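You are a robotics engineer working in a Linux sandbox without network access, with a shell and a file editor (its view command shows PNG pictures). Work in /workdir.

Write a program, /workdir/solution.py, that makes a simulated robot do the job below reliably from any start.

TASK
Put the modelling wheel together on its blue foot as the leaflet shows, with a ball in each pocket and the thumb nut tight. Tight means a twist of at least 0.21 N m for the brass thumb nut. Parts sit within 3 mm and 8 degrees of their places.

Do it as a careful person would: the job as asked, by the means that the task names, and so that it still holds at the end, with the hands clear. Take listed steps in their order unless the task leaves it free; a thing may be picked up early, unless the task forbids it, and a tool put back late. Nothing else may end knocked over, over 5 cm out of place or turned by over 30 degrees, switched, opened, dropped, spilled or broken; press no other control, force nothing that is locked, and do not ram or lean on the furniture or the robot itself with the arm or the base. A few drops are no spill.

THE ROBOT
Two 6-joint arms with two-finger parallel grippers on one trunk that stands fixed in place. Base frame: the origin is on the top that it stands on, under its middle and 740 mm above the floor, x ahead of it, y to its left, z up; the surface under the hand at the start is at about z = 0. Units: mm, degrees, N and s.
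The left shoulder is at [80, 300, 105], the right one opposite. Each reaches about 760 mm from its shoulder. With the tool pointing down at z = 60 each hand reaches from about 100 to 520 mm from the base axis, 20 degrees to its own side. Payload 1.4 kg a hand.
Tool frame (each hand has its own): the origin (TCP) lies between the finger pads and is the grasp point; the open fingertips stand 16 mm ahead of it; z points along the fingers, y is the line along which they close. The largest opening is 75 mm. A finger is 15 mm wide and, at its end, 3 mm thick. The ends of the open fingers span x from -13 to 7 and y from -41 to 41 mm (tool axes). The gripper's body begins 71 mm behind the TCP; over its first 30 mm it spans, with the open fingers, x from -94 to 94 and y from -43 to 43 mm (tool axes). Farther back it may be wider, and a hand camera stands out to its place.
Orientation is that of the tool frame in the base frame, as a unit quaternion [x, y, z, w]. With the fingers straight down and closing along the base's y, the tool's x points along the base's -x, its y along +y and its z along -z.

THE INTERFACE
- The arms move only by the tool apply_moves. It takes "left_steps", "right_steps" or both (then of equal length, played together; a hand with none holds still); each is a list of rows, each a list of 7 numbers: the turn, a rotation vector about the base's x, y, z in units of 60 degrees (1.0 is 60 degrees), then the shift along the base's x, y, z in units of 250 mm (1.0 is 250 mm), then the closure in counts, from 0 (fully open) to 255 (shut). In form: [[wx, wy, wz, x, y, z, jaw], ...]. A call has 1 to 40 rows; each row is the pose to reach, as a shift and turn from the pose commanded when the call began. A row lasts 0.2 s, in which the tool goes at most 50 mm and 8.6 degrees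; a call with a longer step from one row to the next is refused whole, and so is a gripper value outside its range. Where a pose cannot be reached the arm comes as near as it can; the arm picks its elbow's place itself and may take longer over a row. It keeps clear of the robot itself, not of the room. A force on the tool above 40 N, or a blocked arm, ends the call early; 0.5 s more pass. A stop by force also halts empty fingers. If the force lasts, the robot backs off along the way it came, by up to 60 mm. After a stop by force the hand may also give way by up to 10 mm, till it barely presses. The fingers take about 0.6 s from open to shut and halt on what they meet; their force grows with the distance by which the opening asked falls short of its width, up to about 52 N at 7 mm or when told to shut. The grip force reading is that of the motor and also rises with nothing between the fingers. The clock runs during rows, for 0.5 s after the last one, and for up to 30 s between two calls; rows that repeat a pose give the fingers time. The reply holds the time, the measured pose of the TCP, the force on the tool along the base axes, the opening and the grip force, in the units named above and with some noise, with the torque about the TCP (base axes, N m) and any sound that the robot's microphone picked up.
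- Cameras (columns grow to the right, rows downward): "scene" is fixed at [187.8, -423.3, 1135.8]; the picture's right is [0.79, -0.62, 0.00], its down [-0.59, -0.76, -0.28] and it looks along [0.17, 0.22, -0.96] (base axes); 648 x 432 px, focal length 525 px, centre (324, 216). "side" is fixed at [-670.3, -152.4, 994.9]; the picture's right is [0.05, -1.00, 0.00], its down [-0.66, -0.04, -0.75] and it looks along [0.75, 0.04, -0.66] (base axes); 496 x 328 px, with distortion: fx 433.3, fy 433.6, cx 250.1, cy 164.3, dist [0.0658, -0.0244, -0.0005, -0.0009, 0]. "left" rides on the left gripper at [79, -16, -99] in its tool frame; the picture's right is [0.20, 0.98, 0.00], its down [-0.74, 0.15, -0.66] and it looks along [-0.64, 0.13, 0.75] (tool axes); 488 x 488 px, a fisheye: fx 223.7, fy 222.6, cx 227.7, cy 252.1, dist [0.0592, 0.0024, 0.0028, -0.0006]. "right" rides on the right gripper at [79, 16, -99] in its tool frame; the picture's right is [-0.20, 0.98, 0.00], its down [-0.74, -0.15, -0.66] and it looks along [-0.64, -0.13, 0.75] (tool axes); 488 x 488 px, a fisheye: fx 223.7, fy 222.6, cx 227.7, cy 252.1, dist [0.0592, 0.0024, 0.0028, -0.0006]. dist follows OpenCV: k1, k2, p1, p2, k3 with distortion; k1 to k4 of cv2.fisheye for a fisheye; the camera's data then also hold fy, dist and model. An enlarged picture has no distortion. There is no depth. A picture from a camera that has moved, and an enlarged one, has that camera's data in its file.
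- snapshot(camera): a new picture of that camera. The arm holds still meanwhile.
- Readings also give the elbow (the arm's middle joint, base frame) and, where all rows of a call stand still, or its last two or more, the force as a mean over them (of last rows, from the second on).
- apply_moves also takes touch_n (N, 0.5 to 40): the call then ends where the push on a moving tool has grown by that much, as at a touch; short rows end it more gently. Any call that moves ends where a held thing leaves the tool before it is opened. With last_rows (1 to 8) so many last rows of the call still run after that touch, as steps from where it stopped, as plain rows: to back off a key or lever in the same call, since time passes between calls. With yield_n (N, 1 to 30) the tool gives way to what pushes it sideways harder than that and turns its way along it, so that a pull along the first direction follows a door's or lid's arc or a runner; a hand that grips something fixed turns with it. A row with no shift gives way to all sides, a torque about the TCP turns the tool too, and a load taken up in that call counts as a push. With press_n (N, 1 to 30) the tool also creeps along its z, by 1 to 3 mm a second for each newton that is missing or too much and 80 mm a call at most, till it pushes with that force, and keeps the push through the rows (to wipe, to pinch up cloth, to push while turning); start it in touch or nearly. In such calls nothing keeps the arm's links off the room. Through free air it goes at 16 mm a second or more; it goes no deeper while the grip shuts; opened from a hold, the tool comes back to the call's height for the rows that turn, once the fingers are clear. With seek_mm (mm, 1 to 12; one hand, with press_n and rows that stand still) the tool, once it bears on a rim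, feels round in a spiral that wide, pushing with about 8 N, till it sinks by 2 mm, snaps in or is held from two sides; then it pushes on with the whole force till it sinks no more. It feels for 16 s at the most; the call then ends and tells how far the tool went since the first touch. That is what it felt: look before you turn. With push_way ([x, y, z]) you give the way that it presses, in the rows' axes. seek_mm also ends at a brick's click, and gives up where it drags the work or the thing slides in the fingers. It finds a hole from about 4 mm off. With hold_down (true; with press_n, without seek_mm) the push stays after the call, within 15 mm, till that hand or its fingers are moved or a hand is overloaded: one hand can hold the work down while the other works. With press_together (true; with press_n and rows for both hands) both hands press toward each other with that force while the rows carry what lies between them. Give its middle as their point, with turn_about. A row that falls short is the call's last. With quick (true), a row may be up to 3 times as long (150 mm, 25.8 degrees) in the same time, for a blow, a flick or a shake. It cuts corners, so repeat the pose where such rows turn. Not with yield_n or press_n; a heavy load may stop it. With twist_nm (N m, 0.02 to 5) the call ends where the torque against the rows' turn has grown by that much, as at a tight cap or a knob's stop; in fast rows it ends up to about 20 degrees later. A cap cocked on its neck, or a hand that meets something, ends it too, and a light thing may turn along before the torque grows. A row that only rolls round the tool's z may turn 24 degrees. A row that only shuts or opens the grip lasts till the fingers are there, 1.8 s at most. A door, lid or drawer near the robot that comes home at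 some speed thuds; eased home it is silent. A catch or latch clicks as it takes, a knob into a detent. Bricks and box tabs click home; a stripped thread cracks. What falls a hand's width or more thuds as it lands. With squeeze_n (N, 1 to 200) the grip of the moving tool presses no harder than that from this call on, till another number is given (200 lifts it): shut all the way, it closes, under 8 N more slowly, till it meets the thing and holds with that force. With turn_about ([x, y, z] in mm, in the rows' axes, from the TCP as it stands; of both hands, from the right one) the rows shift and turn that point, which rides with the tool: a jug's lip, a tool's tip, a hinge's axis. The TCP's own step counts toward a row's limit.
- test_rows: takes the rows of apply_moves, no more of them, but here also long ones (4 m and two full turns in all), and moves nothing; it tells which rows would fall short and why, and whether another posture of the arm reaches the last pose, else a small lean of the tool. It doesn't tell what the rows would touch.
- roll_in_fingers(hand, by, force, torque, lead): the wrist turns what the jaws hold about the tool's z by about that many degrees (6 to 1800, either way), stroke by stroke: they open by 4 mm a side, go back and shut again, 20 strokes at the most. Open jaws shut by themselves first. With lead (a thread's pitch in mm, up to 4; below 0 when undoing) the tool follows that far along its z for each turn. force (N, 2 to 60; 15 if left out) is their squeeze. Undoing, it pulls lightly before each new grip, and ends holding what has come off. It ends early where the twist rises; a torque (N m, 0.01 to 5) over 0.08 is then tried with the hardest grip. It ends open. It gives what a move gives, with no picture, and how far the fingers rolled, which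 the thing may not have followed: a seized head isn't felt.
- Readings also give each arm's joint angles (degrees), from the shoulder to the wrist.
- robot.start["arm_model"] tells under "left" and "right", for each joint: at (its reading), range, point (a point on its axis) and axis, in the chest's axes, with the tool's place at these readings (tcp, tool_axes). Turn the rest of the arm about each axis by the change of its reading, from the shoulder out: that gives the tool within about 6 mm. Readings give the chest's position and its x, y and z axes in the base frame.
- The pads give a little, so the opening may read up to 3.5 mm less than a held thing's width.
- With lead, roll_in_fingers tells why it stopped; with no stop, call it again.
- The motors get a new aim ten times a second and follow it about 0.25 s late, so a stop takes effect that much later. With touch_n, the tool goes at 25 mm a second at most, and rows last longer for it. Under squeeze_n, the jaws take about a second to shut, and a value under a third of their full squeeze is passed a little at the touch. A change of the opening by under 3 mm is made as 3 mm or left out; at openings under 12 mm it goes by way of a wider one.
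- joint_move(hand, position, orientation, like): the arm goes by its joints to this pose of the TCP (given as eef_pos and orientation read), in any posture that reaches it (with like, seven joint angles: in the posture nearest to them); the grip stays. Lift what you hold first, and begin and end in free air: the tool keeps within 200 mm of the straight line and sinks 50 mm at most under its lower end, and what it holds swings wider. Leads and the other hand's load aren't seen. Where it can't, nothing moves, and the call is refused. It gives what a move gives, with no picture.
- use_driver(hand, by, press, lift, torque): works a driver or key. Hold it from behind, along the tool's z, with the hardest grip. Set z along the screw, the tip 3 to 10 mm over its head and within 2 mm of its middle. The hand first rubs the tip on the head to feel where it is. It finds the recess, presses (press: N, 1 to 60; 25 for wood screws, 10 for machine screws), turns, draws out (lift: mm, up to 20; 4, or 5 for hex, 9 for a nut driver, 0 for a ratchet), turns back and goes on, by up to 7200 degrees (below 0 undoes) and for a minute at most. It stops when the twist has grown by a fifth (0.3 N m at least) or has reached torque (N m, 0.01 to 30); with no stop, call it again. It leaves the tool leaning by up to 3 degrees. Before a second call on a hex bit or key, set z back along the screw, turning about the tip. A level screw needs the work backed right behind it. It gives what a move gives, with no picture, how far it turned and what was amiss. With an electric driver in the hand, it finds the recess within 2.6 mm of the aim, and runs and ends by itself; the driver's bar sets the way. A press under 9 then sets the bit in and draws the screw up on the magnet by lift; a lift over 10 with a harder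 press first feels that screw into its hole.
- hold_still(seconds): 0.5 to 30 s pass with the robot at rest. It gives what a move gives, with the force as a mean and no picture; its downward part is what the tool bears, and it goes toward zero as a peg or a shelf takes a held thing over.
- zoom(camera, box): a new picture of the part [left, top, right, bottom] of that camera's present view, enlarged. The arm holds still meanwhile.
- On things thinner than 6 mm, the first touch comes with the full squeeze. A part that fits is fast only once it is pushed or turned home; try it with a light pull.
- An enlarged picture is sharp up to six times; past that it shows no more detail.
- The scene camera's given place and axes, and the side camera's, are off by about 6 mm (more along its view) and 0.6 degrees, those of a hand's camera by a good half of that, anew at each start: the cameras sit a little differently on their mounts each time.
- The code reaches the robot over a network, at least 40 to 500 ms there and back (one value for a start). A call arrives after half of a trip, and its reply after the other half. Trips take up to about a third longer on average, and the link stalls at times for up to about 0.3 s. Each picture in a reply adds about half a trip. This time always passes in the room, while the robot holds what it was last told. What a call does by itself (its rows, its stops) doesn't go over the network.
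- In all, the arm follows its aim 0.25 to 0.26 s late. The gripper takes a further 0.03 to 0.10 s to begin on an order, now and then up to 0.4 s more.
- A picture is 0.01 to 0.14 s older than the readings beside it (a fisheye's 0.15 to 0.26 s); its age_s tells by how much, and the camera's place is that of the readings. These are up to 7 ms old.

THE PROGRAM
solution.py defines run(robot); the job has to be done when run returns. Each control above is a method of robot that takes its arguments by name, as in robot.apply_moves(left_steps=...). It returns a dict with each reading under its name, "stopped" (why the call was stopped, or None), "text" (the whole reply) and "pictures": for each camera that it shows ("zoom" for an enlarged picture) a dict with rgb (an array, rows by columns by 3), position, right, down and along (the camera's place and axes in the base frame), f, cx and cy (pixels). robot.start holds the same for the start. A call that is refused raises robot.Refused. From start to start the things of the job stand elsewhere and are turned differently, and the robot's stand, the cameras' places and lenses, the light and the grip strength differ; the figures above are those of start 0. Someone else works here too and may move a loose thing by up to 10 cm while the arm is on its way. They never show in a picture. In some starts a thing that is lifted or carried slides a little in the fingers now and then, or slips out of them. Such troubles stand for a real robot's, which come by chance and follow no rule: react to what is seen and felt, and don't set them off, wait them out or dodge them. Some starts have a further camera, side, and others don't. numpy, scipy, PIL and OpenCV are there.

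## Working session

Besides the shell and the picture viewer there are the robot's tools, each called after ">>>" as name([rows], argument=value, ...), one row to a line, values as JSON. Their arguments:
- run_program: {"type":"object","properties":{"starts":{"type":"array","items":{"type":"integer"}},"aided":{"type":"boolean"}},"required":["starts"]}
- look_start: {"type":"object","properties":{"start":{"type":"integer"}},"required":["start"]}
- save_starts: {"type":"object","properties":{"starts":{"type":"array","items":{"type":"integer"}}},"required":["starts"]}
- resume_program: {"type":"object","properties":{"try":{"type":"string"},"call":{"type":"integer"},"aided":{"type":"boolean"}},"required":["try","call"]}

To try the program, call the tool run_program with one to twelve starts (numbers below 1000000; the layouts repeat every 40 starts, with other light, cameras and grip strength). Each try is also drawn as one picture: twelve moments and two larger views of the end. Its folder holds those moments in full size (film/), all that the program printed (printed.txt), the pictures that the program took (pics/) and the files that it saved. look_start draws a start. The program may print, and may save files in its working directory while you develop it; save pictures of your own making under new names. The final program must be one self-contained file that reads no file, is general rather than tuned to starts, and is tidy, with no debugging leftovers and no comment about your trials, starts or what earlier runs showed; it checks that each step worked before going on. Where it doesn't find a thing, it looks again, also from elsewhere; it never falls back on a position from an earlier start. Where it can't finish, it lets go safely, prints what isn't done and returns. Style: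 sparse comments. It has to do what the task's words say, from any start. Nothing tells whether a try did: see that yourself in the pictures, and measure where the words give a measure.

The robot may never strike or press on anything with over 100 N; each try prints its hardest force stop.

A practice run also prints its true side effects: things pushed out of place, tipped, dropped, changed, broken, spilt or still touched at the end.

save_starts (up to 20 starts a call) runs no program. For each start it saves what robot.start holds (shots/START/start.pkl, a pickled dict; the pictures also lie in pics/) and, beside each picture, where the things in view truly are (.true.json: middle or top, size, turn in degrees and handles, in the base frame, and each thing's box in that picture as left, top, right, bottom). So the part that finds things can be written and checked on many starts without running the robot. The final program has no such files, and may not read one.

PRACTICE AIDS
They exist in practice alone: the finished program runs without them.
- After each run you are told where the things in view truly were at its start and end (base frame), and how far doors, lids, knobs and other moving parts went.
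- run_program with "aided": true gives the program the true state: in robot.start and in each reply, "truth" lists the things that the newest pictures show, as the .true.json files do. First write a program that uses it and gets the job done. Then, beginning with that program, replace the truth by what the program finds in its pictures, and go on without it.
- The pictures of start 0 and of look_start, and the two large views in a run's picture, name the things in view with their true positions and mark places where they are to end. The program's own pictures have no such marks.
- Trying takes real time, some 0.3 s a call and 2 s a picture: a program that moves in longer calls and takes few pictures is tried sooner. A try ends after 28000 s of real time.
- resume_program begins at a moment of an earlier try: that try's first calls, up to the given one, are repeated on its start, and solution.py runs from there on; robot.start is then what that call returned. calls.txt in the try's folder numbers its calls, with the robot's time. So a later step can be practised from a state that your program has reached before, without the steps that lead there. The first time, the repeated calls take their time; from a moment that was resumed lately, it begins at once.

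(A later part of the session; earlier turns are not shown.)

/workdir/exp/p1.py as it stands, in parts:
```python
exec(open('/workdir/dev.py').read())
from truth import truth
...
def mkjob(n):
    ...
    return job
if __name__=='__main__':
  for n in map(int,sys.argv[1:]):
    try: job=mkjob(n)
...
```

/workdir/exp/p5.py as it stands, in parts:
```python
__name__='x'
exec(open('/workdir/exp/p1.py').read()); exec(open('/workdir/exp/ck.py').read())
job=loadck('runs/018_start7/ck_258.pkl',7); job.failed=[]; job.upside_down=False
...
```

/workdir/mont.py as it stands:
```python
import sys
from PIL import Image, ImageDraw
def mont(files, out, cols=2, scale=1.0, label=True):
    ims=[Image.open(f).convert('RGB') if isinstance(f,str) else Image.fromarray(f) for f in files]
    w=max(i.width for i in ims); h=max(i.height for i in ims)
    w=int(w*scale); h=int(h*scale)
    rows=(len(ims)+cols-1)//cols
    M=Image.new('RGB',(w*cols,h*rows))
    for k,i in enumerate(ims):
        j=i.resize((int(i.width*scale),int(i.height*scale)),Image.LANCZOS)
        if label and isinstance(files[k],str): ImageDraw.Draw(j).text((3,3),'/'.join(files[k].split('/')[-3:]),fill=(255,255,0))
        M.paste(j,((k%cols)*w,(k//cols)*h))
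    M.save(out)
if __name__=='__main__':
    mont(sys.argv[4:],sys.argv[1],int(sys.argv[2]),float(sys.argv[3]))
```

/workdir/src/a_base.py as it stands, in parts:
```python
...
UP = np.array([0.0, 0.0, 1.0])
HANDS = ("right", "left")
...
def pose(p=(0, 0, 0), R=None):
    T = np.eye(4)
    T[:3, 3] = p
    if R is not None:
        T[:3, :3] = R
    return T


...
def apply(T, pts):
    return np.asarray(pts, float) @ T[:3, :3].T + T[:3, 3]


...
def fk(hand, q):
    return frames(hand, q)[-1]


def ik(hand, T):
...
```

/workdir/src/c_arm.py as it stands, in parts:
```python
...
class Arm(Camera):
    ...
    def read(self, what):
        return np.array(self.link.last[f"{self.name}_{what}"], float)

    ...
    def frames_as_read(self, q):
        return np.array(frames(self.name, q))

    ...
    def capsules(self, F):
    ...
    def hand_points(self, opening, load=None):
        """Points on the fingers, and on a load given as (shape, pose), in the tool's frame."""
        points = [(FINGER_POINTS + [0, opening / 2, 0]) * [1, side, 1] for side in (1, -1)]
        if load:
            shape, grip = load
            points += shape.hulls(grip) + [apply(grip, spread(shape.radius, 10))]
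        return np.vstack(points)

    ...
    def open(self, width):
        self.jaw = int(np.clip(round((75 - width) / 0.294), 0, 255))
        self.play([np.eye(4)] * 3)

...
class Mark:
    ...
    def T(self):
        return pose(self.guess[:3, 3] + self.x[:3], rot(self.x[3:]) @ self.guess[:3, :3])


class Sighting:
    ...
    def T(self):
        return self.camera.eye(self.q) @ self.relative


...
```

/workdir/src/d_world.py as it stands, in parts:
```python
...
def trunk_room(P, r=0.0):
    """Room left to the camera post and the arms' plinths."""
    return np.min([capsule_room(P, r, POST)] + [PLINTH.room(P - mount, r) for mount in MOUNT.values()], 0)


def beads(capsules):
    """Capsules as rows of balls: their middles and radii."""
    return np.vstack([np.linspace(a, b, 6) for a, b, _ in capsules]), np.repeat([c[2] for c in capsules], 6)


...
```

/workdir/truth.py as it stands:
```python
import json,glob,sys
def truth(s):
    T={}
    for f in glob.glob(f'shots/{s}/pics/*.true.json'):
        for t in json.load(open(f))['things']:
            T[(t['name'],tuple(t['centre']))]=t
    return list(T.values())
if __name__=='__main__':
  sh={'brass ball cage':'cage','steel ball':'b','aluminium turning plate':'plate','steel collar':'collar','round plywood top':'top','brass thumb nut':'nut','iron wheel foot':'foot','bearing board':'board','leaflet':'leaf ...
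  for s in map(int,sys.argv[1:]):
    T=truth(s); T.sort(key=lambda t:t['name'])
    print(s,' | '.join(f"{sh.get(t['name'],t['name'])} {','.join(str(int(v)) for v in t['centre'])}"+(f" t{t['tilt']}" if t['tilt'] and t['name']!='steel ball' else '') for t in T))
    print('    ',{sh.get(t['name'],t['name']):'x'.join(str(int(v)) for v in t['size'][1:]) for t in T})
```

View /tmp/m.png

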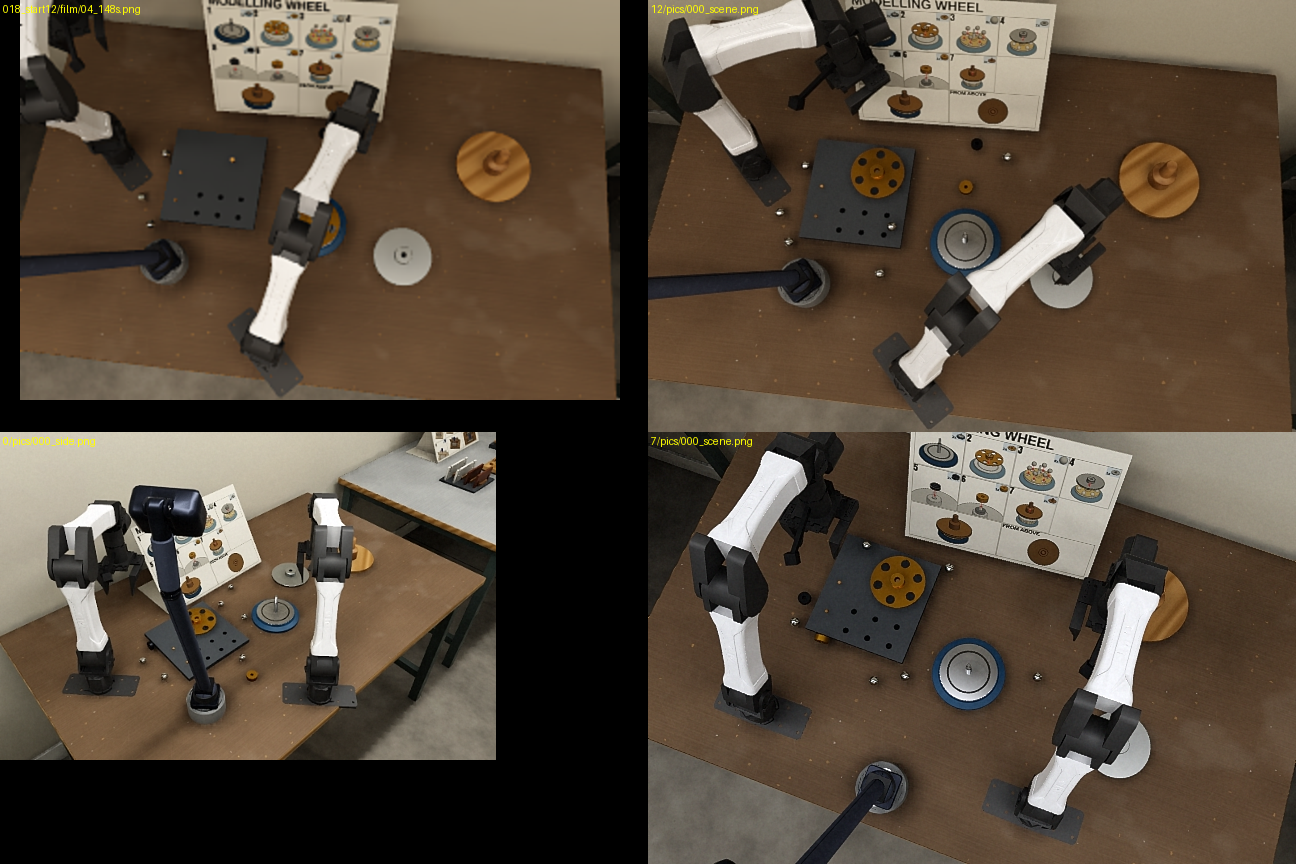

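```bash
cd /workdir && f(){ awk -F'[][]' -v a=$2 -v b=$3 '$2>=a && $2<=b' runs/$1/log.txt | cut -c1-200; }; grep -n "CHECKPOINT" runs/023_start6/log.txt; grep -E "note .* foot|spindle" runs/023_start6/log.txt | tail -22 | cut -c1-170;  f 023_start6 446 466; ls runs/023_start6 | grep -E "v04[3-6]"
```

```text
20:[20] CHECKPOINT cage
85:[77] CHECKPOINT ball
292:[247] CHECKPOINT plate
325:[275] CHECKPOINT collar
358:[304] CHECKPOINT nut
479:[406] CHECKPOINT top
[290] note right foot q 0.83 seen 1.0 shift [-1.8 -1.3 -0.2] tilt 0.1 mark [ 289.7 -178.4   -0. ] local [-0.   0.  -0.1] 0.03
[293] note right foot q 0.89 seen 0.94 shift [-0.5  1.5  0.2] tilt 0.29 mark [ 289.3 -177.8   -0. ] local [-0.2  0.7  0.1] 0.08
[304] spindle right collar q 0.91 b 0.96 seen 1.0 off [ 2.1  0.5 -1.1] tilt 0.33
[315] note right foot q 0.83 seen 0.76 shift [2.  0.8 0.1] tilt 0.37 mark [ 291.7 -177.2    0. ] local [-0.5  0.1 -0.1] 0.04
[318] note right foot q 0.75 seen 0.75 shift [-0.4  0.3 -0.3] tilt 0.23 mark [ 291.5 -177.2   -0. ] local [-0.3  0.1 -0.1] 0.06
[326] spindle right nut q 0.88 b 0.94 seen 1.0 off [-1.2  0.4  7. ] tilt 0.2
[333] spindle right nut q 0.79 b 0.9 seen 1.0 off [-0.7 -0.   6. ] tilt 0.58
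[339] spindle right nut q 0.82 b 0.91 seen 1.0 off [-0.5 -0.4  5.6] tilt 0.79
[346] spindle right nut q 0.84 b 0.92 seen 1.0 off [-1.3  0.6  3.9] tilt 0.22
[353] spindle right nut q 0.84 b 0.92 seen 1.0 off [-1.  -0.   3.3] tilt 0.45
[359] spindle right nut q 0.85 b 0.92 seen 1.0 off [-0.8 -0.4  2.8] tilt 0.41
[365] spindle right nut q 0.91 b 0.95 seen 1.0 off [-0.7 -0.5  2.1] tilt 0.39
[370] spindle right nut q 0.92 b 0.96 seen 1.0 off [-1.1  0.3  1. ] tilt 0.5
[378] spindle right nut q 0.88 b 0.94 seen 1.0 off [-0.5 -0.4  0.7] tilt 0.53
[384] spindle right nut q 0.86 b 0.93 seen 1.0 off [-1.2  0.5 -0.2] tilt 0.45
[389] spindle right nut q 0.88 b 0.94 seen 1.0 off [-0.7  0.2 -0.4] tilt 0.79
[406] spindle right nut q 0.93 b 0.96 seen 1.0 off [-0.1 -0.7 -0.8] tilt 0.55
[422] note right foot q 0.79 seen 0.11 shift [8.6 3.7 0.1] tilt 0.06 mark [ 300.  -173.5   -0. ] local [ 0.1 -0.   0. ] 0.01
[501] spindle right top q 0.9 b 0.9 seen 0.89 off [-8.5 -4.2 -0.2] tilt 0.26
[503] spindle scene top q 0.94 b 0.94 seen 1.0 off [-8.9 -2.6  0.8] tilt 0.13
[507] spindle scene top q 0.95 b 0.95 seen 1.0 off [-9.3 -2.2  2.5] tilt 0.17
[538] spindle scene top q 0.96 b 0.96 seen 1.0 off [-9.1 -2.4  1.6] tilt 0.12
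[446]    . r 5 [  1.2   0.6 -13. ] 255 {'touch_n': 7} p [ 292.4 -186.9  128.3] F [-0.8  0.2 -1.2] tz 0.01 w 26.2 g 59.1 t 756.1 ["stopped in row 4 (right hand): the force on the tool changed by as muc
[446] lower 49.5 [-3.8 -2.   7.5]
[447]    . r 2 [ 0. -0.  6.] 255  p [ 292.3 -186.9  133. ] F [ 0.   0.2 -2.6] tz -0.01 w 26.2 g 59.3 t 757.1 
[448]    . r 2 [ 4.   1.9 -0.4] 255  p [ 293.9 -185.2  132.6] F [-0.3 -0.7 -1.4] tz 0.0 w 26.2 g 58.6 t 758.1 
[449]    . r 2 [2.4 0.2 0. ] 255  p [ 294.1 -186.3  132.5] F [-0.7  1.3 -1.4] tz 0.0 w 26.2 g 59.1 t 759.1 
[450]    . r 2 [2.2 1.3 0.1] 255  p [ 293.8 -185.5  132.2] F [ 0.5 -0.9 -2. ] tz -0.01 w 26.2 g 59.3 t 760.0 
[451]    . r 4 [  2.5   0.6 -11.6] 255 {'touch_n': 7} p [ 292.5 -186.   127.8] F [-1.2 -0.8 -1.3] tz 0.01 w 26.2 g 59.0 t 761.3 ["stopped in row 3 (right hand): the force on the tool changed by as muc
[451] lower 49.5 [-3.8 -1.   7. ]
[452]    . r 2 [ 0. -0.  6.] 255  p [ 292.2 -187.   133.2] F [-1.  -0.7 -2.2] tz 0.01 w 26.2 g 58.6 t 762.3 
[453]    . r 2 [ 5.3  2.1 -1.1] 255  p [ 293.9 -186.   131.1] F [-0.3  0.1 -1.9] tz -0.01 w 26.2 g 59.2 t 763.3 
[454]    . r 2 [3.6 1.1 1. ] 255  p [ 293.9 -185.7  132. ] F [-1.  -0.7 -2.7] tz 0.01 w 26.2 g 58.7 t 764.2 
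[455]    . r 2 [3.6 0.8 0.1] 255  p [ 294.1 -186.1  131.9] F [-1.  -0.1 -1.8] tz 0.01 w 26.2 g 59.1 t 765.2 
[456]    . r 4 [  3.4   1.2 -11.3] 255 {'touch_n': 7} p [ 291.9 -187.2  127.8] F [-0.8  0.1  0.2] tz -0.01 w 26.2 g 59.0 t 766.4 ["stopped in row 3 (right hand): the force on the tool changed by as mu
[456] lower 49.5 [-4.3 -2.3  6.8]
[457]    . r 2 [ 0. -0.  6.] 255  p [ 293.  -187.1  132.9] F [-1.8 -0.8 -2.6] tz 0.0 w 26.2 g 58.6 t 767.4 
[458]    . r 2 [ 3.4  3.2 -1. ] 255  p [ 293.  -185.3  132.6] F [-1.4 -0.8 -3.7] tz 0.01 w 26.2 g 58.0 t 768.4 
[459]    . r 2 [ 3.4  1.4 -0.7] 255  p [ 292.7 -185.6  130.7] F [ 0.  -0.2 -3.3] tz 0.01 w 26.2 g 59.2 t 769.4 
[460]    . r 2 [3.7 1.7 1.2] 255  p [ 293.2 -185.1  130.7] F [ 0.  -0.8 -1.9] tz 0.01 w 26.2 g 58.7 t 770.4 
[461]    . r 4 [  3.2   1.3 -10.1] 255 {'touch_n': 7} p [ 291.8 -185.9  127.8] F [-0.8 -0.4 -1.2] tz 0.01 w 26.2 g 58.7 t 771.6 ["stopped in row 3 (right hand): the force on the tool changed by as muc
[461] lower 49.5 [-4.4 -0.8  6.7]
[462]    . r 2 [ 0. -0.  6.] 255  p [ 291.9 -186.2  133.2] F [-0.3 -0.1 -2.9] tz 0.0 w 26.2 g 59.0 t 772.6 
[463]    . r 2 [ 3.3  1.2 -1.4] 255  p [ 292.7 -186.3  131.8] F [ 1.   0.1 -1.4] tz 0.01 w 26.2 g 59.2 t 773.5 
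[464]    . r 2 [2.5 1.3 0. ] 255  p [ 292.6 -186.5  131.1] F [-0.9  0.1 -3.1] tz -0.03 w 26.2 g 59.3 t 774.5 
[465]    . r 2 [2.6 1.5 0.7] 255  p [ 292.2 -185.4  131. ] F [-1.9 -1.9 -3.4] tz 0.03 w 26.2 g 59.2 t 775.5 
[466]    . r 4 [  2.9   0.4 -10.4] 255 {'touch_n': 7} p [ 289.7 -187.4  125.7] F [-1.2  0.  -1.8] tz -0.03 w 26.2 g 59.5 t 776.8 ["stopped in row 4 (right hand): the force on the tool changed by as mu
[466] lower 49.5 [-6.5 -2.4  4.7]
```

```bash
cd /workdir && f(){ awk -F'[][]' -v a=$2 -v b=$3 '$2>=a && $2<=b' runs/$1/log.txt | cut -c1-200; }; f 023_start6 417 445;  ls runs/023_start6 | grep -E "v04[12]"; ls runs/023_start2 | grep -E "v039|v04"; ls runs/023_start12 | grep -E "v04[3-5]"; python mont.py /tmp/m.png 3 0.7 runs/023_start6/v0422*.jpg runs/023_start2/v0398*.jpg runs/023_start12/v0438*.jpg
```

```text
[417]    . r 2 [-2.   1.1  0.1] 110  p [ 519.9 -499.    72.9] F [ 0.8 -0.4 -0.2] tz -0.01 w 43.0 g 0.2 t 720.5 
[418]    . r 3 [0. 0. 0.] 255 {'squeeze_n': 200} p [ 519.8 -497.    71.8] F [0.3 0.8 0.5] tz -0.02 w 26.2 g 58.6 t 721.9 
[419]    . r 5 [-0.2  0.3 29.9] 255  p [ 517.8 -496.2  101. ] F [ 2.9 -1.2 -0.8] tz 0.03 w 26.2 g 58.9 t 723.5 
[420] grip top q 0.92 seen 0.81 d [ 4.2 -0.2 -2.2] [ 0.4 -0.2 -0.2]
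[421]    . r 24 [-227.4  352.4   77.8] 255  p [ 290.3 -145.1  177. ] F [-0.3 -0.6 -4.2] tz -0.02 w 26.2 g 58.8 t 729.3 
[422] note right foot q 0.79 seen 0.11 shift [8.6 3.7 0.1] tilt 0.06 mark [ 300.  -173.5   -0. ] local [ 0.1 -0.   0. ] 0.01
[423] grip top q 0.96 seen 0.81 d [-0.2  0.1 -0.4] [-0.2 -0.   0.1]
[424]    . r 9 [  6.1 -40.   -6.9] 255  p [ 296.5 -185.6  172.6] F [ 0.9  1.2 -0.7] tz -0.04 w 26.2 g 58.8 t 732.8 
[425]    . r 4 [-0.1  0.5 -9.5] 255  p [ 295.8 -186.   163.4] F [ 0.5  0.4 -1.7] tz -0.05 w 26.2 g 59.3 t 734.2 
[426] grip top q 0.93 seen 0.81 d [ 0.  -0.  -0.1] [ 0. -0. -0.]
[427]    . r 2 [ 0.7  0.9 -1.8] 255  p [ 296.7 -185.3  163. ] F [ 0.3  0.6 -1.3] tz -0.01 w 26.2 g 58.8 t 735.3 
[428]    . r 2 [-0.2  0.2 -1.4] 255  p [ 296.5 -185.2  161.3] F [ 0.2 -0.8 -2.2] tz -0.04 w 26.2 g 58.8 t 736.3 
[429]    . r 4 [-0.1  0.2 -9.2] 255 {'touch_n': 7} p [ 295.  -185.9  156.8] F [-1.1 -0.1 -2.8] tz 0.01 w 26.2 g 58.9 t 737.6 ["stopped in row 3 (right hand): the force on the tool changed by as much a
[429] lower 81.0 [-1.4 -0.9  4.8]
[430]    . r 2 [ 0. -0.  6.] 255  p [ 294.8 -185.7  162.1] F [-0.3 -0.4 -3.3] tz -0.02 w 26.2 g 58.9 t 738.5 
[431]    . r 2 [ 1.6  0.6 -0.8] 255  p [ 295.5 -185.1  161.9] F [-0.8 -0.2 -3.3] tz 0.0 w 26.2 g 58.7 t 739.5 
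[432]    . r 2 [ 0.9  0.  -0.6] 255  p [ 297.2 -184.6  161.5] F [-0.6 -0.7 -3.5] tz 0.01 w 26.2 g 59.0 t 740.5 
[433]    . r 2 [-0.7 -0.5 -0.2] 255  p [ 297.  -185.   161.5] F [ 0.5 -0.4 -1.2] tz 0.0 w 26.2 g 59.1 t 741.5 
[434]    . r 4 [-0.6 -0.  -9.4] 255 {'touch_n': 7} p [ 294.7 -186.9  152.2] F [ 0.6  0.6 -1.8] tz 0.0 w 26.2 g 59.1 t 742.9 
[434] lower 81.0 [-1.6 -1.9 -0.2]
[435]    . r 7 [  1.6   1.9 -21.1] 255 {'touch_n': 7} p [ 292.9 -187.7  143.3] F [-0.9  0.1 -2.9] tz -0.04 w 26.2 g 59.2 t 744.3 ["stopped in row 4 (right hand): the force on the tool changed by as mu
[435] lower 60.0 [-3.3 -2.7 11.9]
[436]    . r 2 [ 0. -0.  6.] 255  p [ 293.8 -187.1  150. ] F [-0.5  0.7 -2.2] tz -0.05 w 26.2 g 59.2 t 745.3 
[437]    . r 2 [ 2.6  2.1 -2.5] 255  p [ 295.3 -186.   148.4] F [-0.6 -0.2 -2.3] tz 0.01 w 26.2 g 59.4 t 746.3 
[438]    . r 2 [ 1.1  1.  -0.9] 255  p [ 296.2 -184.3  147. ] F [ 1.3 -0.6 -1.9] tz 0.02 w 26.2 g 59.0 t 747.2 
[439]    . r 2 [ 0.2 -0.7  0.5] 255  p [ 296.7 -185.1  146.8] F [ 0.2  0.1 -2.1] tz -0.01 w 26.2 g 58.9 t 748.2 
[440]    . r 5 [ -0.4   0.1 -15.7] 255 {'touch_n': 7} p [ 294.4 -184.4  131.2] F [ 1.1  0.6 -1.6] tz -0.01 w 26.2 g 58.9 t 749.8 
[440] lower 60.0 [-2.   0.7  0.1]
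[441]    . r 4 [  1.9  -0.5 -10.6] 255 {'touch_n': 7} p [ 292.7 -185.5  129.1] F [-0.6 -0.6 -1.2] tz 0.01 w 26.2 g 58.8 t 750.9 ["stopped in row 3 (right hand): the force on the tool changed by as muc
[441] lower 49.5 [-3.6 -0.5  8.3]
[442]    . r 2 [ 0. -0.  6.] 255  p [ 292.7 -185.8  134.8] F [-1.2  0.  -2.9] tz 0.01 w 26.2 g 58.8 t 751.9 
[443]    . r 2 [ 3.6  0.8 -1.4] 255  p [ 295.4 -185.4  133.9] F [-1.5 -0.6 -1.9] tz -0.03 w 26.2 g 58.8 t 752.9 
[444]    . r 2 [ 0.9  0.4 -0.5] 255  p [ 294.9 -185.2  133.7] F [0.3 0.4 1.9] tz -0.03 w 26.2 g 59.0 t 753.9 
[445]    . r 2 [ 1.4  0.2 -0.3] 255  p [ 295.1 -185.5  133.6] F [-1.9 -0.2  1.8] tz 0.04 w 26.2 g 58.8 t 754.9 
v0411_145_top.jpg
v0420_146_held.jpg
v0422_147_foot.jpg
v0423_148_held.jpg
v0426_149_held.jpg
v0396_117_held.jpg
v0398_118_weak.jpg
v0401_119_board.jpg
v0402_120_foot.jpg
v0403_121_held.jpg
v0405_122_foot.jpg
v0406_123_held.jpg
v0409_124_held.jpg
v0420_125_spindle.jpg
v0436_143_held.jpg
v0438_144_weak.jpg
v0441_145_board.jpg
v0442_146_foot.jpg
v0443_147_held.jpg
v0445_148_foot.jpg
v0446_149_held.jpg
v0449_150_held.jpg
v0459_151_spindle.jpg
```

View /tmp/m.png

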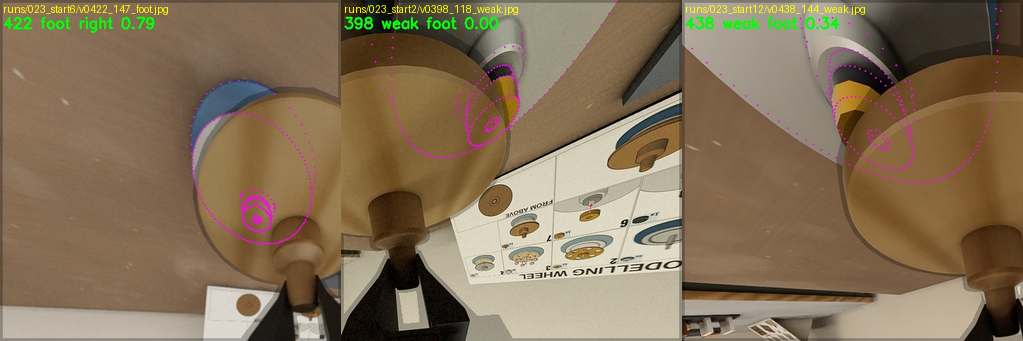

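```bash
cd /workdir && cat > /tmp/s1.py <<'E'
import re,glob,numpy as np
for f in sorted(glob.glob('runs/02[0-3]_*/log.txt')+glob.glob('runs/01[89]_*/log.txt')):
    kind=None; out=[]
    for l in open(f):
        if 'CHECKPOINT' in l: kind=l.split()[-1]
        m=re.match(r'\[(\d+)\] note (right|left) foot q (\S+) seen (\S+) shift \[(.*?)\]',l)
        if m and kind in('cage','plate','top') and float(m[4])<0.7:
            s=np.array(m[5].split(),float); out.append(f"{kind[0]}:{m[4]}/{np.hypot(*s[:2]):.1f}")
        m=re.match(r'\[(\d+)\] spindle (right|left) (cage|plate|top) .* off \[(.*?)\]',l)
        if m:
            s=np.array(m[4].split(),float); out.append(f"=>{np.hypot(*s[:2]):.1f} |")
    print(f[5:-8],' '.join(out))
E
python /tmp/s1.py
```

```text
018_start12 c:0.4/0.9 c:0.39/0.5 =>0.7 |
018_start15 c:0.27/0.7 c:0.26/0.5 =>0.6 | p:0.24/0.9 p:0.24/0.6 =>0.5 | t:0.19/0.5 =>0.5 |
018_start16 c:0.39/1.1 c:0.41/0.7 =>0.8 |
018_start17 =>0.5 | p:0.24/2.4 p:0.24/0.4 =>0.4 | t:0.34/2.7 =>0.3 |
018_start18 
018_start3 c:0.38/0.4 c:0.4/0.2 =>0.4 | p:0.37/0.8 p:0.36/0.4 =>0.8 |
018_start7 c:0.53/0.6 c:0.55/0.6 =>0.5 | p:0.2/0.9 p:0.2/0.3 =>1.4 |
018_start8 c:0.42/0.6 c:0.39/0.6 =>0.2 | p:0.28/0.9 p:0.27/0.1 =>0.7 | t:0.19/2.0 =>0.3 |
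019_start3 
020_start12 
021_start12 
023_start1 c:0.29/0.6 c:0.27/0.7 =>0.7 | p:0.23/0.3 p:0.27/0.8 =>0.8 | t:0.16/2.7 =>1.1 |
023_start10 c:0.49/0.6 c:0.52/0.6 =>0.4 |
023_start11 c:0.28/0.8 c:0.29/0.2 =>1.2 | p:0.36/0.8 p:0.38/0.2 =>0.5 | t:0.19/2.0 =>0.8 |
023_start12 c:0.39/1.6 c:0.4/0.9 =>1.1 | p:0.24/1.9 p:0.27/0.9 =>0.4 | t:0.09/0.8 =>0.7 |
023_start16 
023_start18 c:0.49/0.5 c:0.46/0.4 =>0.5 | p:0.27/1.1 p:0.23/0.6 =>0.7 | t:0.18/1.1 =>0.2 |
023_start2 c:0.36/1.1 c:0.35/1.1 =>0.4 | p:0.21/0.4 p:0.24/0.4 =>0.6 | t:0.1/1.3 =>0.5 |
023_start4 c:0.38/0.7 c:0.38/0.8 =>0.5 | p:0.27/2.1 p:0.24/0.1 =>0.2 | t:0.18/0.8 =>0.5 |
023_start43 c:0.26/0.9 c:0.27/1.5 =>1.0 | p:0.25/1.0 p:0.23/0.9 =>0.9 | t:0.21/0.6 =>0.2 |
023_start49 c:0.39/1.0 c:0.39/0.7 =>0.3 | p:0.26/3.7 p:0.25/0.3 =>0.4 | t:0.14/1.0 =>0.7 |
023_start6 c:0.45/0.8 c:0.45/0.2 =>1.4 | p:0.21/1.5 =>1.1 | t:0.11/9.4 =>9.5 |
023_start7 c:0.52/1.1 c:0.55/0.9 =>0.7 | p:0.2/0.6 =>0.6 | t:0.18/0.6 =>0.3 |
```

```bash
cd /workdir && grep -E "PLAN|out of reach" runs/023_start12/log.txt | cut -c1-250 | awk -F'[][]' '$2>=150 && $2<=250'; echo; grep -l "out of reach" runs/02[0-3]*/log.txt runs/01[89]*/log.txt
```

```text
[163] PLAN ball [ 44.3 166.   -0. ] left 6.66 (0, np.int64(-16)) 36 [-86.    0.3  44.2 -27.4   4.5 -10. ] cpu 5.71
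[166]    . l 4 [ -1.8   1.  -31.8] 133  p [ 51.  171.6  74.1] F [-0.4  0.6  0. ] tz 0.02 w 36.0 g 0.0 t 309.4 ["left hand out of reach, approached as far as the arm can: row 1 (row 1: the arm would meet the robot's body; short by 8.0 mm and 0.0 degre
[167]    . l 7 [ -1.7   0.6 -30.6] 133  p [ 50.5 172.   73.8] F [ 0.7 -0.3  0.3] tz 0.01 w 36.0 g 0.0 t 310.2 ["left hand out of reach, approached as far as the arm can: row 1 (row 1: the arm would meet the robot's body; short by 4.0 mm and 0.0 degre
[168]    . l 7 [ -1.2   0.2 -30.3] 133  p [ 50.5 172.   73.8] F [0.6 0.1 0.3] tz -0.02 w 36.0 g 0.1 t 311.0 ["left hand out of reach, approached as far as the arm can: row 1 (row 1: the arm would meet the robot's body; short by 5.0 mm and 0.0 degrees
[169]    . l 11 [ -1.5   0.2 -49.4] 133 {'touch_n': 10} p [ 50.5 172.   73.8] F [-0.3  0.7  0.4] tz 0.0 w 36.0 g 0.0 t 311.8 ["left hand out of reach, approached as far as the arm can: row 1 (row 1: the arm would meet the robot's body; short by 5.0 m
[179] PLAN ball [ 45.6 168.1  -0.3] left 8.52 (0, np.int64(-8)) 36 [-86.9  -8.7  48.9 -31.1   3.2 -11.8] cpu 6.22
[182]    . l 4 [ -2.4  -1.7 -31.8] 133  p [ 50.1 176.   74.9] F [0.9 0.1 0. ] tz 0.0 w 36.0 g 0.0 t 334.6 ["left hand out of reach, approached as far as the arm can: row 1 (row 1: the arm would meet the robot's body; short by 11.0 mm and 0.0 degrees)
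[183]    . l 7 [ -2.5  -1.7 -31.7] 133  p [ 50.1 176.   74.9] F [ 0.7 -0.6 -0.4] tz -0.01 w 36.0 g 0.1 t 335.4 ["left hand out of reach, approached as far as the arm can: row 1 (row 1: the arm would meet the robot's body; short by 5.0 mm and 0.0 degr
[184]    . l 7 [ -2.5  -1.7 -31.7] 133  p [ 50.1 176.   74.9] F [ 0.6 -0.1 -0.6] tz -0.02 w 36.0 g 0.0 t 336.2 ["left hand out of reach, approached as far as the arm can: row 1 (row 1: the arm would meet the robot's body; short by 6.0 mm and 0.0 degr
[185]    . l 12 [ -2.8  -1.6 -50.8] 133 {'touch_n': 10} p [ 50.  176.   74.9] F [-0.1  0.   0.5] tz -0.02 w 36.0 g 0.0 t 337.0 ["left hand out of reach, approached as far as the arm can: row 1 (row 1: the arm would meet the robot's body; short by 5.0
[195] PLAN ball [ 45.6 168.9  -0.3] right 8.9 (0, 44) 29 [ 85.2  21.7  20.  -83.4 -27.2 -23.1] cpu 6.33
[198]    . r 4 [ -3.   -1.2 -30.3] 156  p [ 38.6 166.8  66.4] F [ 0.   0.3 -0.1] tz 0.02 w 29.1 g 0.0 t 362.6 ["right hand out of reach, approached as far as the arm can: row 3 (row 3: the arm would meet the robot's body; short by 13.0 mm and 0.0 deg
[199]    . r 4 [ -1.9  -2.  -14.1] 156  p [ 38.6 166.8  66.3] F [ 0.7 -1.   0.7] tz -0.04 w 29.1 g 0.1 t 363.4 ["right hand out of reach, approached as far as the arm can: row 1 (row 1: the arm would meet the robot's body; short by 4.0 mm and 0.0 deg
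[200]    . r 4 [ -1.9  -2.  -14. ] 156  p [ 38.5 166.7  66.3] F [ 0.5 -0.4  0.2] tz -0.03 w 29.1 g 0.1 t 364.2 ["right hand out of reach, approached as far as the arm can: row 1 (row 1: the arm would meet the robot's body; short by 5.0 mm and 0.0 deg
[201]    . r 8 [ -2.   -1.9 -33. ] 156 {'touch_n': 10} p [ 38.5 166.7  66.2] F [-0.4  0.3  0.4] tz -0.01 w 29.1 g 0.1 t 365.0 ["right hand out of reach, approached as far as the arm can: row 1 (row 1: the arm would meet the robot's body; short by 5.0
[211] PLAN ball [ 45.5 169.2  -0.3] left 10.52 (0, np.int64(-16)) 36 [-85.8   0.3  44.3 -27.4   4.5 -10.2] cpu 5.91
[214]    . l 4 [ -1.   -0.9 -31.4] 133  p [ 49.6 173.3  73.5] F [-0.5 -0.6  1.4] tz -0.04 w 36.0 g 0.1 t 394.1 ["left hand out of reach, approached as far as the arm can: row 1 (row 1: the arm would meet the robot's body; short by 9.0 mm and 0.0 degr
[215]    . l 6 [ -1.   -0.9 -30. ] 133  p [ 49.6 173.3  73.5] F [-0.1 -0.1  0.6] tz 0.01 w 36.0 g 0.0 t 394.9 ["left hand out of reach, approached as far as the arm can: row 1 (row 1: the arm would meet the robot's body; short by 6.0 mm and 0.0 degre
[216]    . l 6 [ -1.   -0.9 -30. ] 133  p [ 49.6 173.3  73.5] F [-0.6 -0.2  0.9] tz -0.04 w 36.0 g 0.1 t 395.7 ["left hand out of reach, approached as far as the arm can: row 1 (row 1: the arm would meet the robot's body; short by 6.0 mm and 0.0 degr
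[217]    . l 11 [ -1.3  -0.8 -49.1] 133 {'touch_n': 10} p [ 49.6 173.3  73.4] F [-0.5 -0.3 -0.8] tz -0.02 w 36.0 g 0.1 t 396.5 ["left hand out of reach, approached as far as the arm can: row 1 (row 1: the arm would meet the robot's body; short by 5.0
[227] PLAN ball [ 45.5 169.3  -0.3] right 11.27 (0, 44) 29 [ 85.3  21.6  20.2 -83.3 -27.1 -23.1] cpu 5.99
[230]    . r 4 [ -1.4   0.5 -32.5] 156  p [ 37.8 165.7  63.9] F [ 0.  -1.9 -0.7] tz -0.02 w 29.1 g 0.1 t 423.6 ["right hand out of reach, approached as far as the arm can: row 3 (row 3: the arm would meet the robot's body; short by 12.0 mm and 0.0 de
[231]    . r 3 [ -0.8  -1.  -11.7] 156  p [ 37.9 165.7  63.8] F [ 0.5 -1.3  0.1] tz -0.01 w 29.1 g 0.0 t 424.3 ["right hand out of reach, approached as far as the arm can: row 1 (row 1: the arm would meet the robot's body; short by 5.0 mm and 0.0 deg
[233]    . r 6 [  0.8   0.7 -20. ] 156 {'touch_n': 10} p [ 36.8 164.9  37.2] F [ 0.7 -0.6  1.2] tz 0.0 w 29.1 g 0.0 t 427.1 ["right hand out of reach, approached as far as the arm can: row 5 (row 5: the arm would meet the robot's body; short by 4.0 m
[234]    . r 2 [-0.1 -0.1 -4. ] 156  p [ 36.5 164.8  35.7] F [-0.5 -0.2  0.7] tz 0.0 w 29.1 g 0.0 t 427.9 ["right hand out of reach, approached as far as the arm can: row 1 (row 1: the arm would meet the robot's body; short by 4.0 mm and 0.0 degrees)
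[250] PLAN plate [ 438.4 -332.4   -0.1] right 0.09 (8.5, 8) 56 [ -6.9  27.3   1.6 -38.4  -2.4   9.5] cpu 1.12

runs/023_start12/log.txt
runs/018_start12/log.txt
runs/018_start7/log.txt
```

```bash
cd /workdir && cat exp/an20.py | head -40; cat exp/e10.py | head -40; cat > /tmp/b1.py <<'E'
exec(open('/workdir/dev.py').read())
exec(open('/workdir/exp/p1.py').read().split('\nfor ')[0].split('\nif __name__')[0].replace("exec(open('/workdir/dev.py').read())",''))
job=mkjob(12)
for hand,q,p,w in [('left',[-86,0.3,44.2,-27.4,4.5,-10],[50.5,172,73.8],36),('left',[-86.9,-8.7,48.9,-31.1,3.2,-11.8],[50.1,176,74.9],36),('right',[85.2,21.7,20,-83.4,-27.2,-23.1],[38.6,166.8,66.4],29),('right',[85.2,21.7,20,-83.4,-27.2,-23.1],[36.5,164.8,35.7],29)]:
    arm=job.arms[HANDS.index(hand)]; T=fk(hand,np.radians(q))
    for dz in (0,-5,-30):
        T2=pose(np.array(p)+dz*UP,T[:3,:3]); P=apply(T2,arm.hand_points(w)); r=trunk_room(P); c=beads(arm.capsules(arm.frames_as_read(ik(hand,T2)))[2:])
        print(hand,dz,r.min().round(1),P[r.argmin()],'caps',trunk_room(*c).reshape(-1,6).min(1))
E
python /tmp/b1.py
```

```text
exec(open('/workdir/dev.py').read())
import re,collections
out,Lq=pickle.load(open('runs/021_start12/map.pkl','rb'))
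C=collections.Counter(); S=[]
for tag,qs,t in out:
    m=re.search(r'\(row (\d+): ([^;]*); short by ([\d.]+) mm and ([\d.]+)',t)
    C[tag,m[2] if m else t[:50]]+=1
    S.append((tag,qs,int(m[1])-1 if m else None,m[2] if m else None,float(m[3]) if m else 0,float(m[4]) if m else 0))
if __name__=='__main__':
  for k,v in C.items(): print(k,v)
  for tag in('sweep','down','in'):
    for s in [s for s in S if s[0]==tag and s[2] and 'body' in s[3]][:8]: print(tag,s[2],np.degrees(s[1][s[2]]).round(),fk('right',s[1][s[2]])[:3,3].round(),s[4:])
def run(robot):
    job=Job(robot); rng=np.random.default_rng(1); out=[]
    L=job.arms[1]; job.go(L,folded(L,np.degrees(L.q[0]))); job.go(L,folded(L,100))
    R=job.arms[0]; job.go(R,folded(R,0,280)); job.go(R,folded(R,30,280))
    A=read_pose(job.link.last,'right'); q0=R.q
    def rows(Ts): return [np.r_[np.degrees(rotvec(T[:3, :3] @ A[:3, :3].T)) / 60, (T[:3, 3] - A[:3, 3]) / 250, 130].tolist() for T in Ts]
    def test(tag,qs):
        qs=list(np.linspace(q0,qs[0],5)[1:-1])+list(qs)
        try: t=robot.test_rows(right_steps=rows([fk('right',q) for q in qs]))['text']
        except robot.Refused as e: t='refused '+str(e)
        out.append((tag,np.array(qs),t))
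    n=0
    while n<350:
        r,z,lean,spin=rng.uniform([200,10,-25,-100],[620,170,50,100])
        q=ik('right',pose(MOUNT['right']+[r,0,z],tool_axes(spin,lean)))
        if slack(q).min()<2: continue
        test('sweep',[np.r_[a,q[1:]] for a in np.radians(np.linspace(45,117,37))]); n+=1
    n=0
    while n<350:
        x,y,lean,spin=rng.uniform([-20,-120,-25,-100],[160,230,50,100])
        qs=[ik('right',pose([x,y,z],tool_axes(spin+bearing('right',[x,y]),lean))) for z in np.arange(160,5,-5)]
        qs=[q for q in qs if slack(q).min()>1]
        if len(qs)<15: continue
        test('down',qs); n+=1
    n=0
    while n<300:
        b,z,lean,spin=rng.uniform([-30,10,-70,-100],[60,120,70,100])
        qs=[ik('right',pose(MOUNT['right']+turn('z',b)@[r,0,z],tool_axes(spin+b,lean))) for r in np.arange(300,50,-7)]
        qs=[q for q in qs if slack(q).min()>1]
        if len(qs)<15: continue
        test('in',qs); n+=1
    pickle.dump((out,L.q),open('map.pkl','wb')); print(len(out), int(time.time()-_t0))
left 0 7.0 [ 67.66 187.98  60.04] caps [206.27  91.96  56.16  61.2   31.81  55.76 112.88 115.49]
left -5 7.0 [ 67.66 187.98  55.04] caps [204.22  90.49  54.6   57.75  29.72  50.76 107.88 110.49]
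left -30 7.0 [ 67.66 187.98  30.04] caps [192.9   83.17  37.21  49.29  22.72  27.84  82.88  85.49]
left 0 4.8 [ 67.66 190.19  59.75] caps [240.72 107.51  63.43  72.01  46.74  61.17 116.47 108.47]
left -5 4.8 [ 67.66 190.19  54.75] caps [238.85 106.18  61.94  67.01  44.32  56.17 111.47 103.47]
left -30 4.8 [ 67.66 190.19  29.75] caps [228.17  99.62  54.54  42.01  35.06  31.17  86.47  78.47]
right 0 5.8 [ 47.71 189.21  69.97] caps [132.3   85.43  85.73  67.59  81.74  36.99  41.11  33.11]
right -5 5.6 [ 49.05 189.41  71.86] caps [130.66  84.09  84.19  62.59  76.74  35.23  39.41  31.41]
right -30 5.1 [ 52.55 189.91  64.78] caps [122.07  76.48  76.48  37.59  51.74  35.23  34.2   26.2 ]
right 0 7.0 [ 53.75 188.89  75.03] caps [122.01  73.96  73.96  36.89  51.04  37.23  31.41  23.41]
right -5 6.1 [ 53.75 188.89  70.03] caps [120.18  72.41  72.41  36.35  46.04  37.23  31.11  23.11]
right -30 4.4 [ 62.95 191.88  72.36] caps [110.81  64.72  64.72  36.35  21.04  37.23  31.05  23.05]
```

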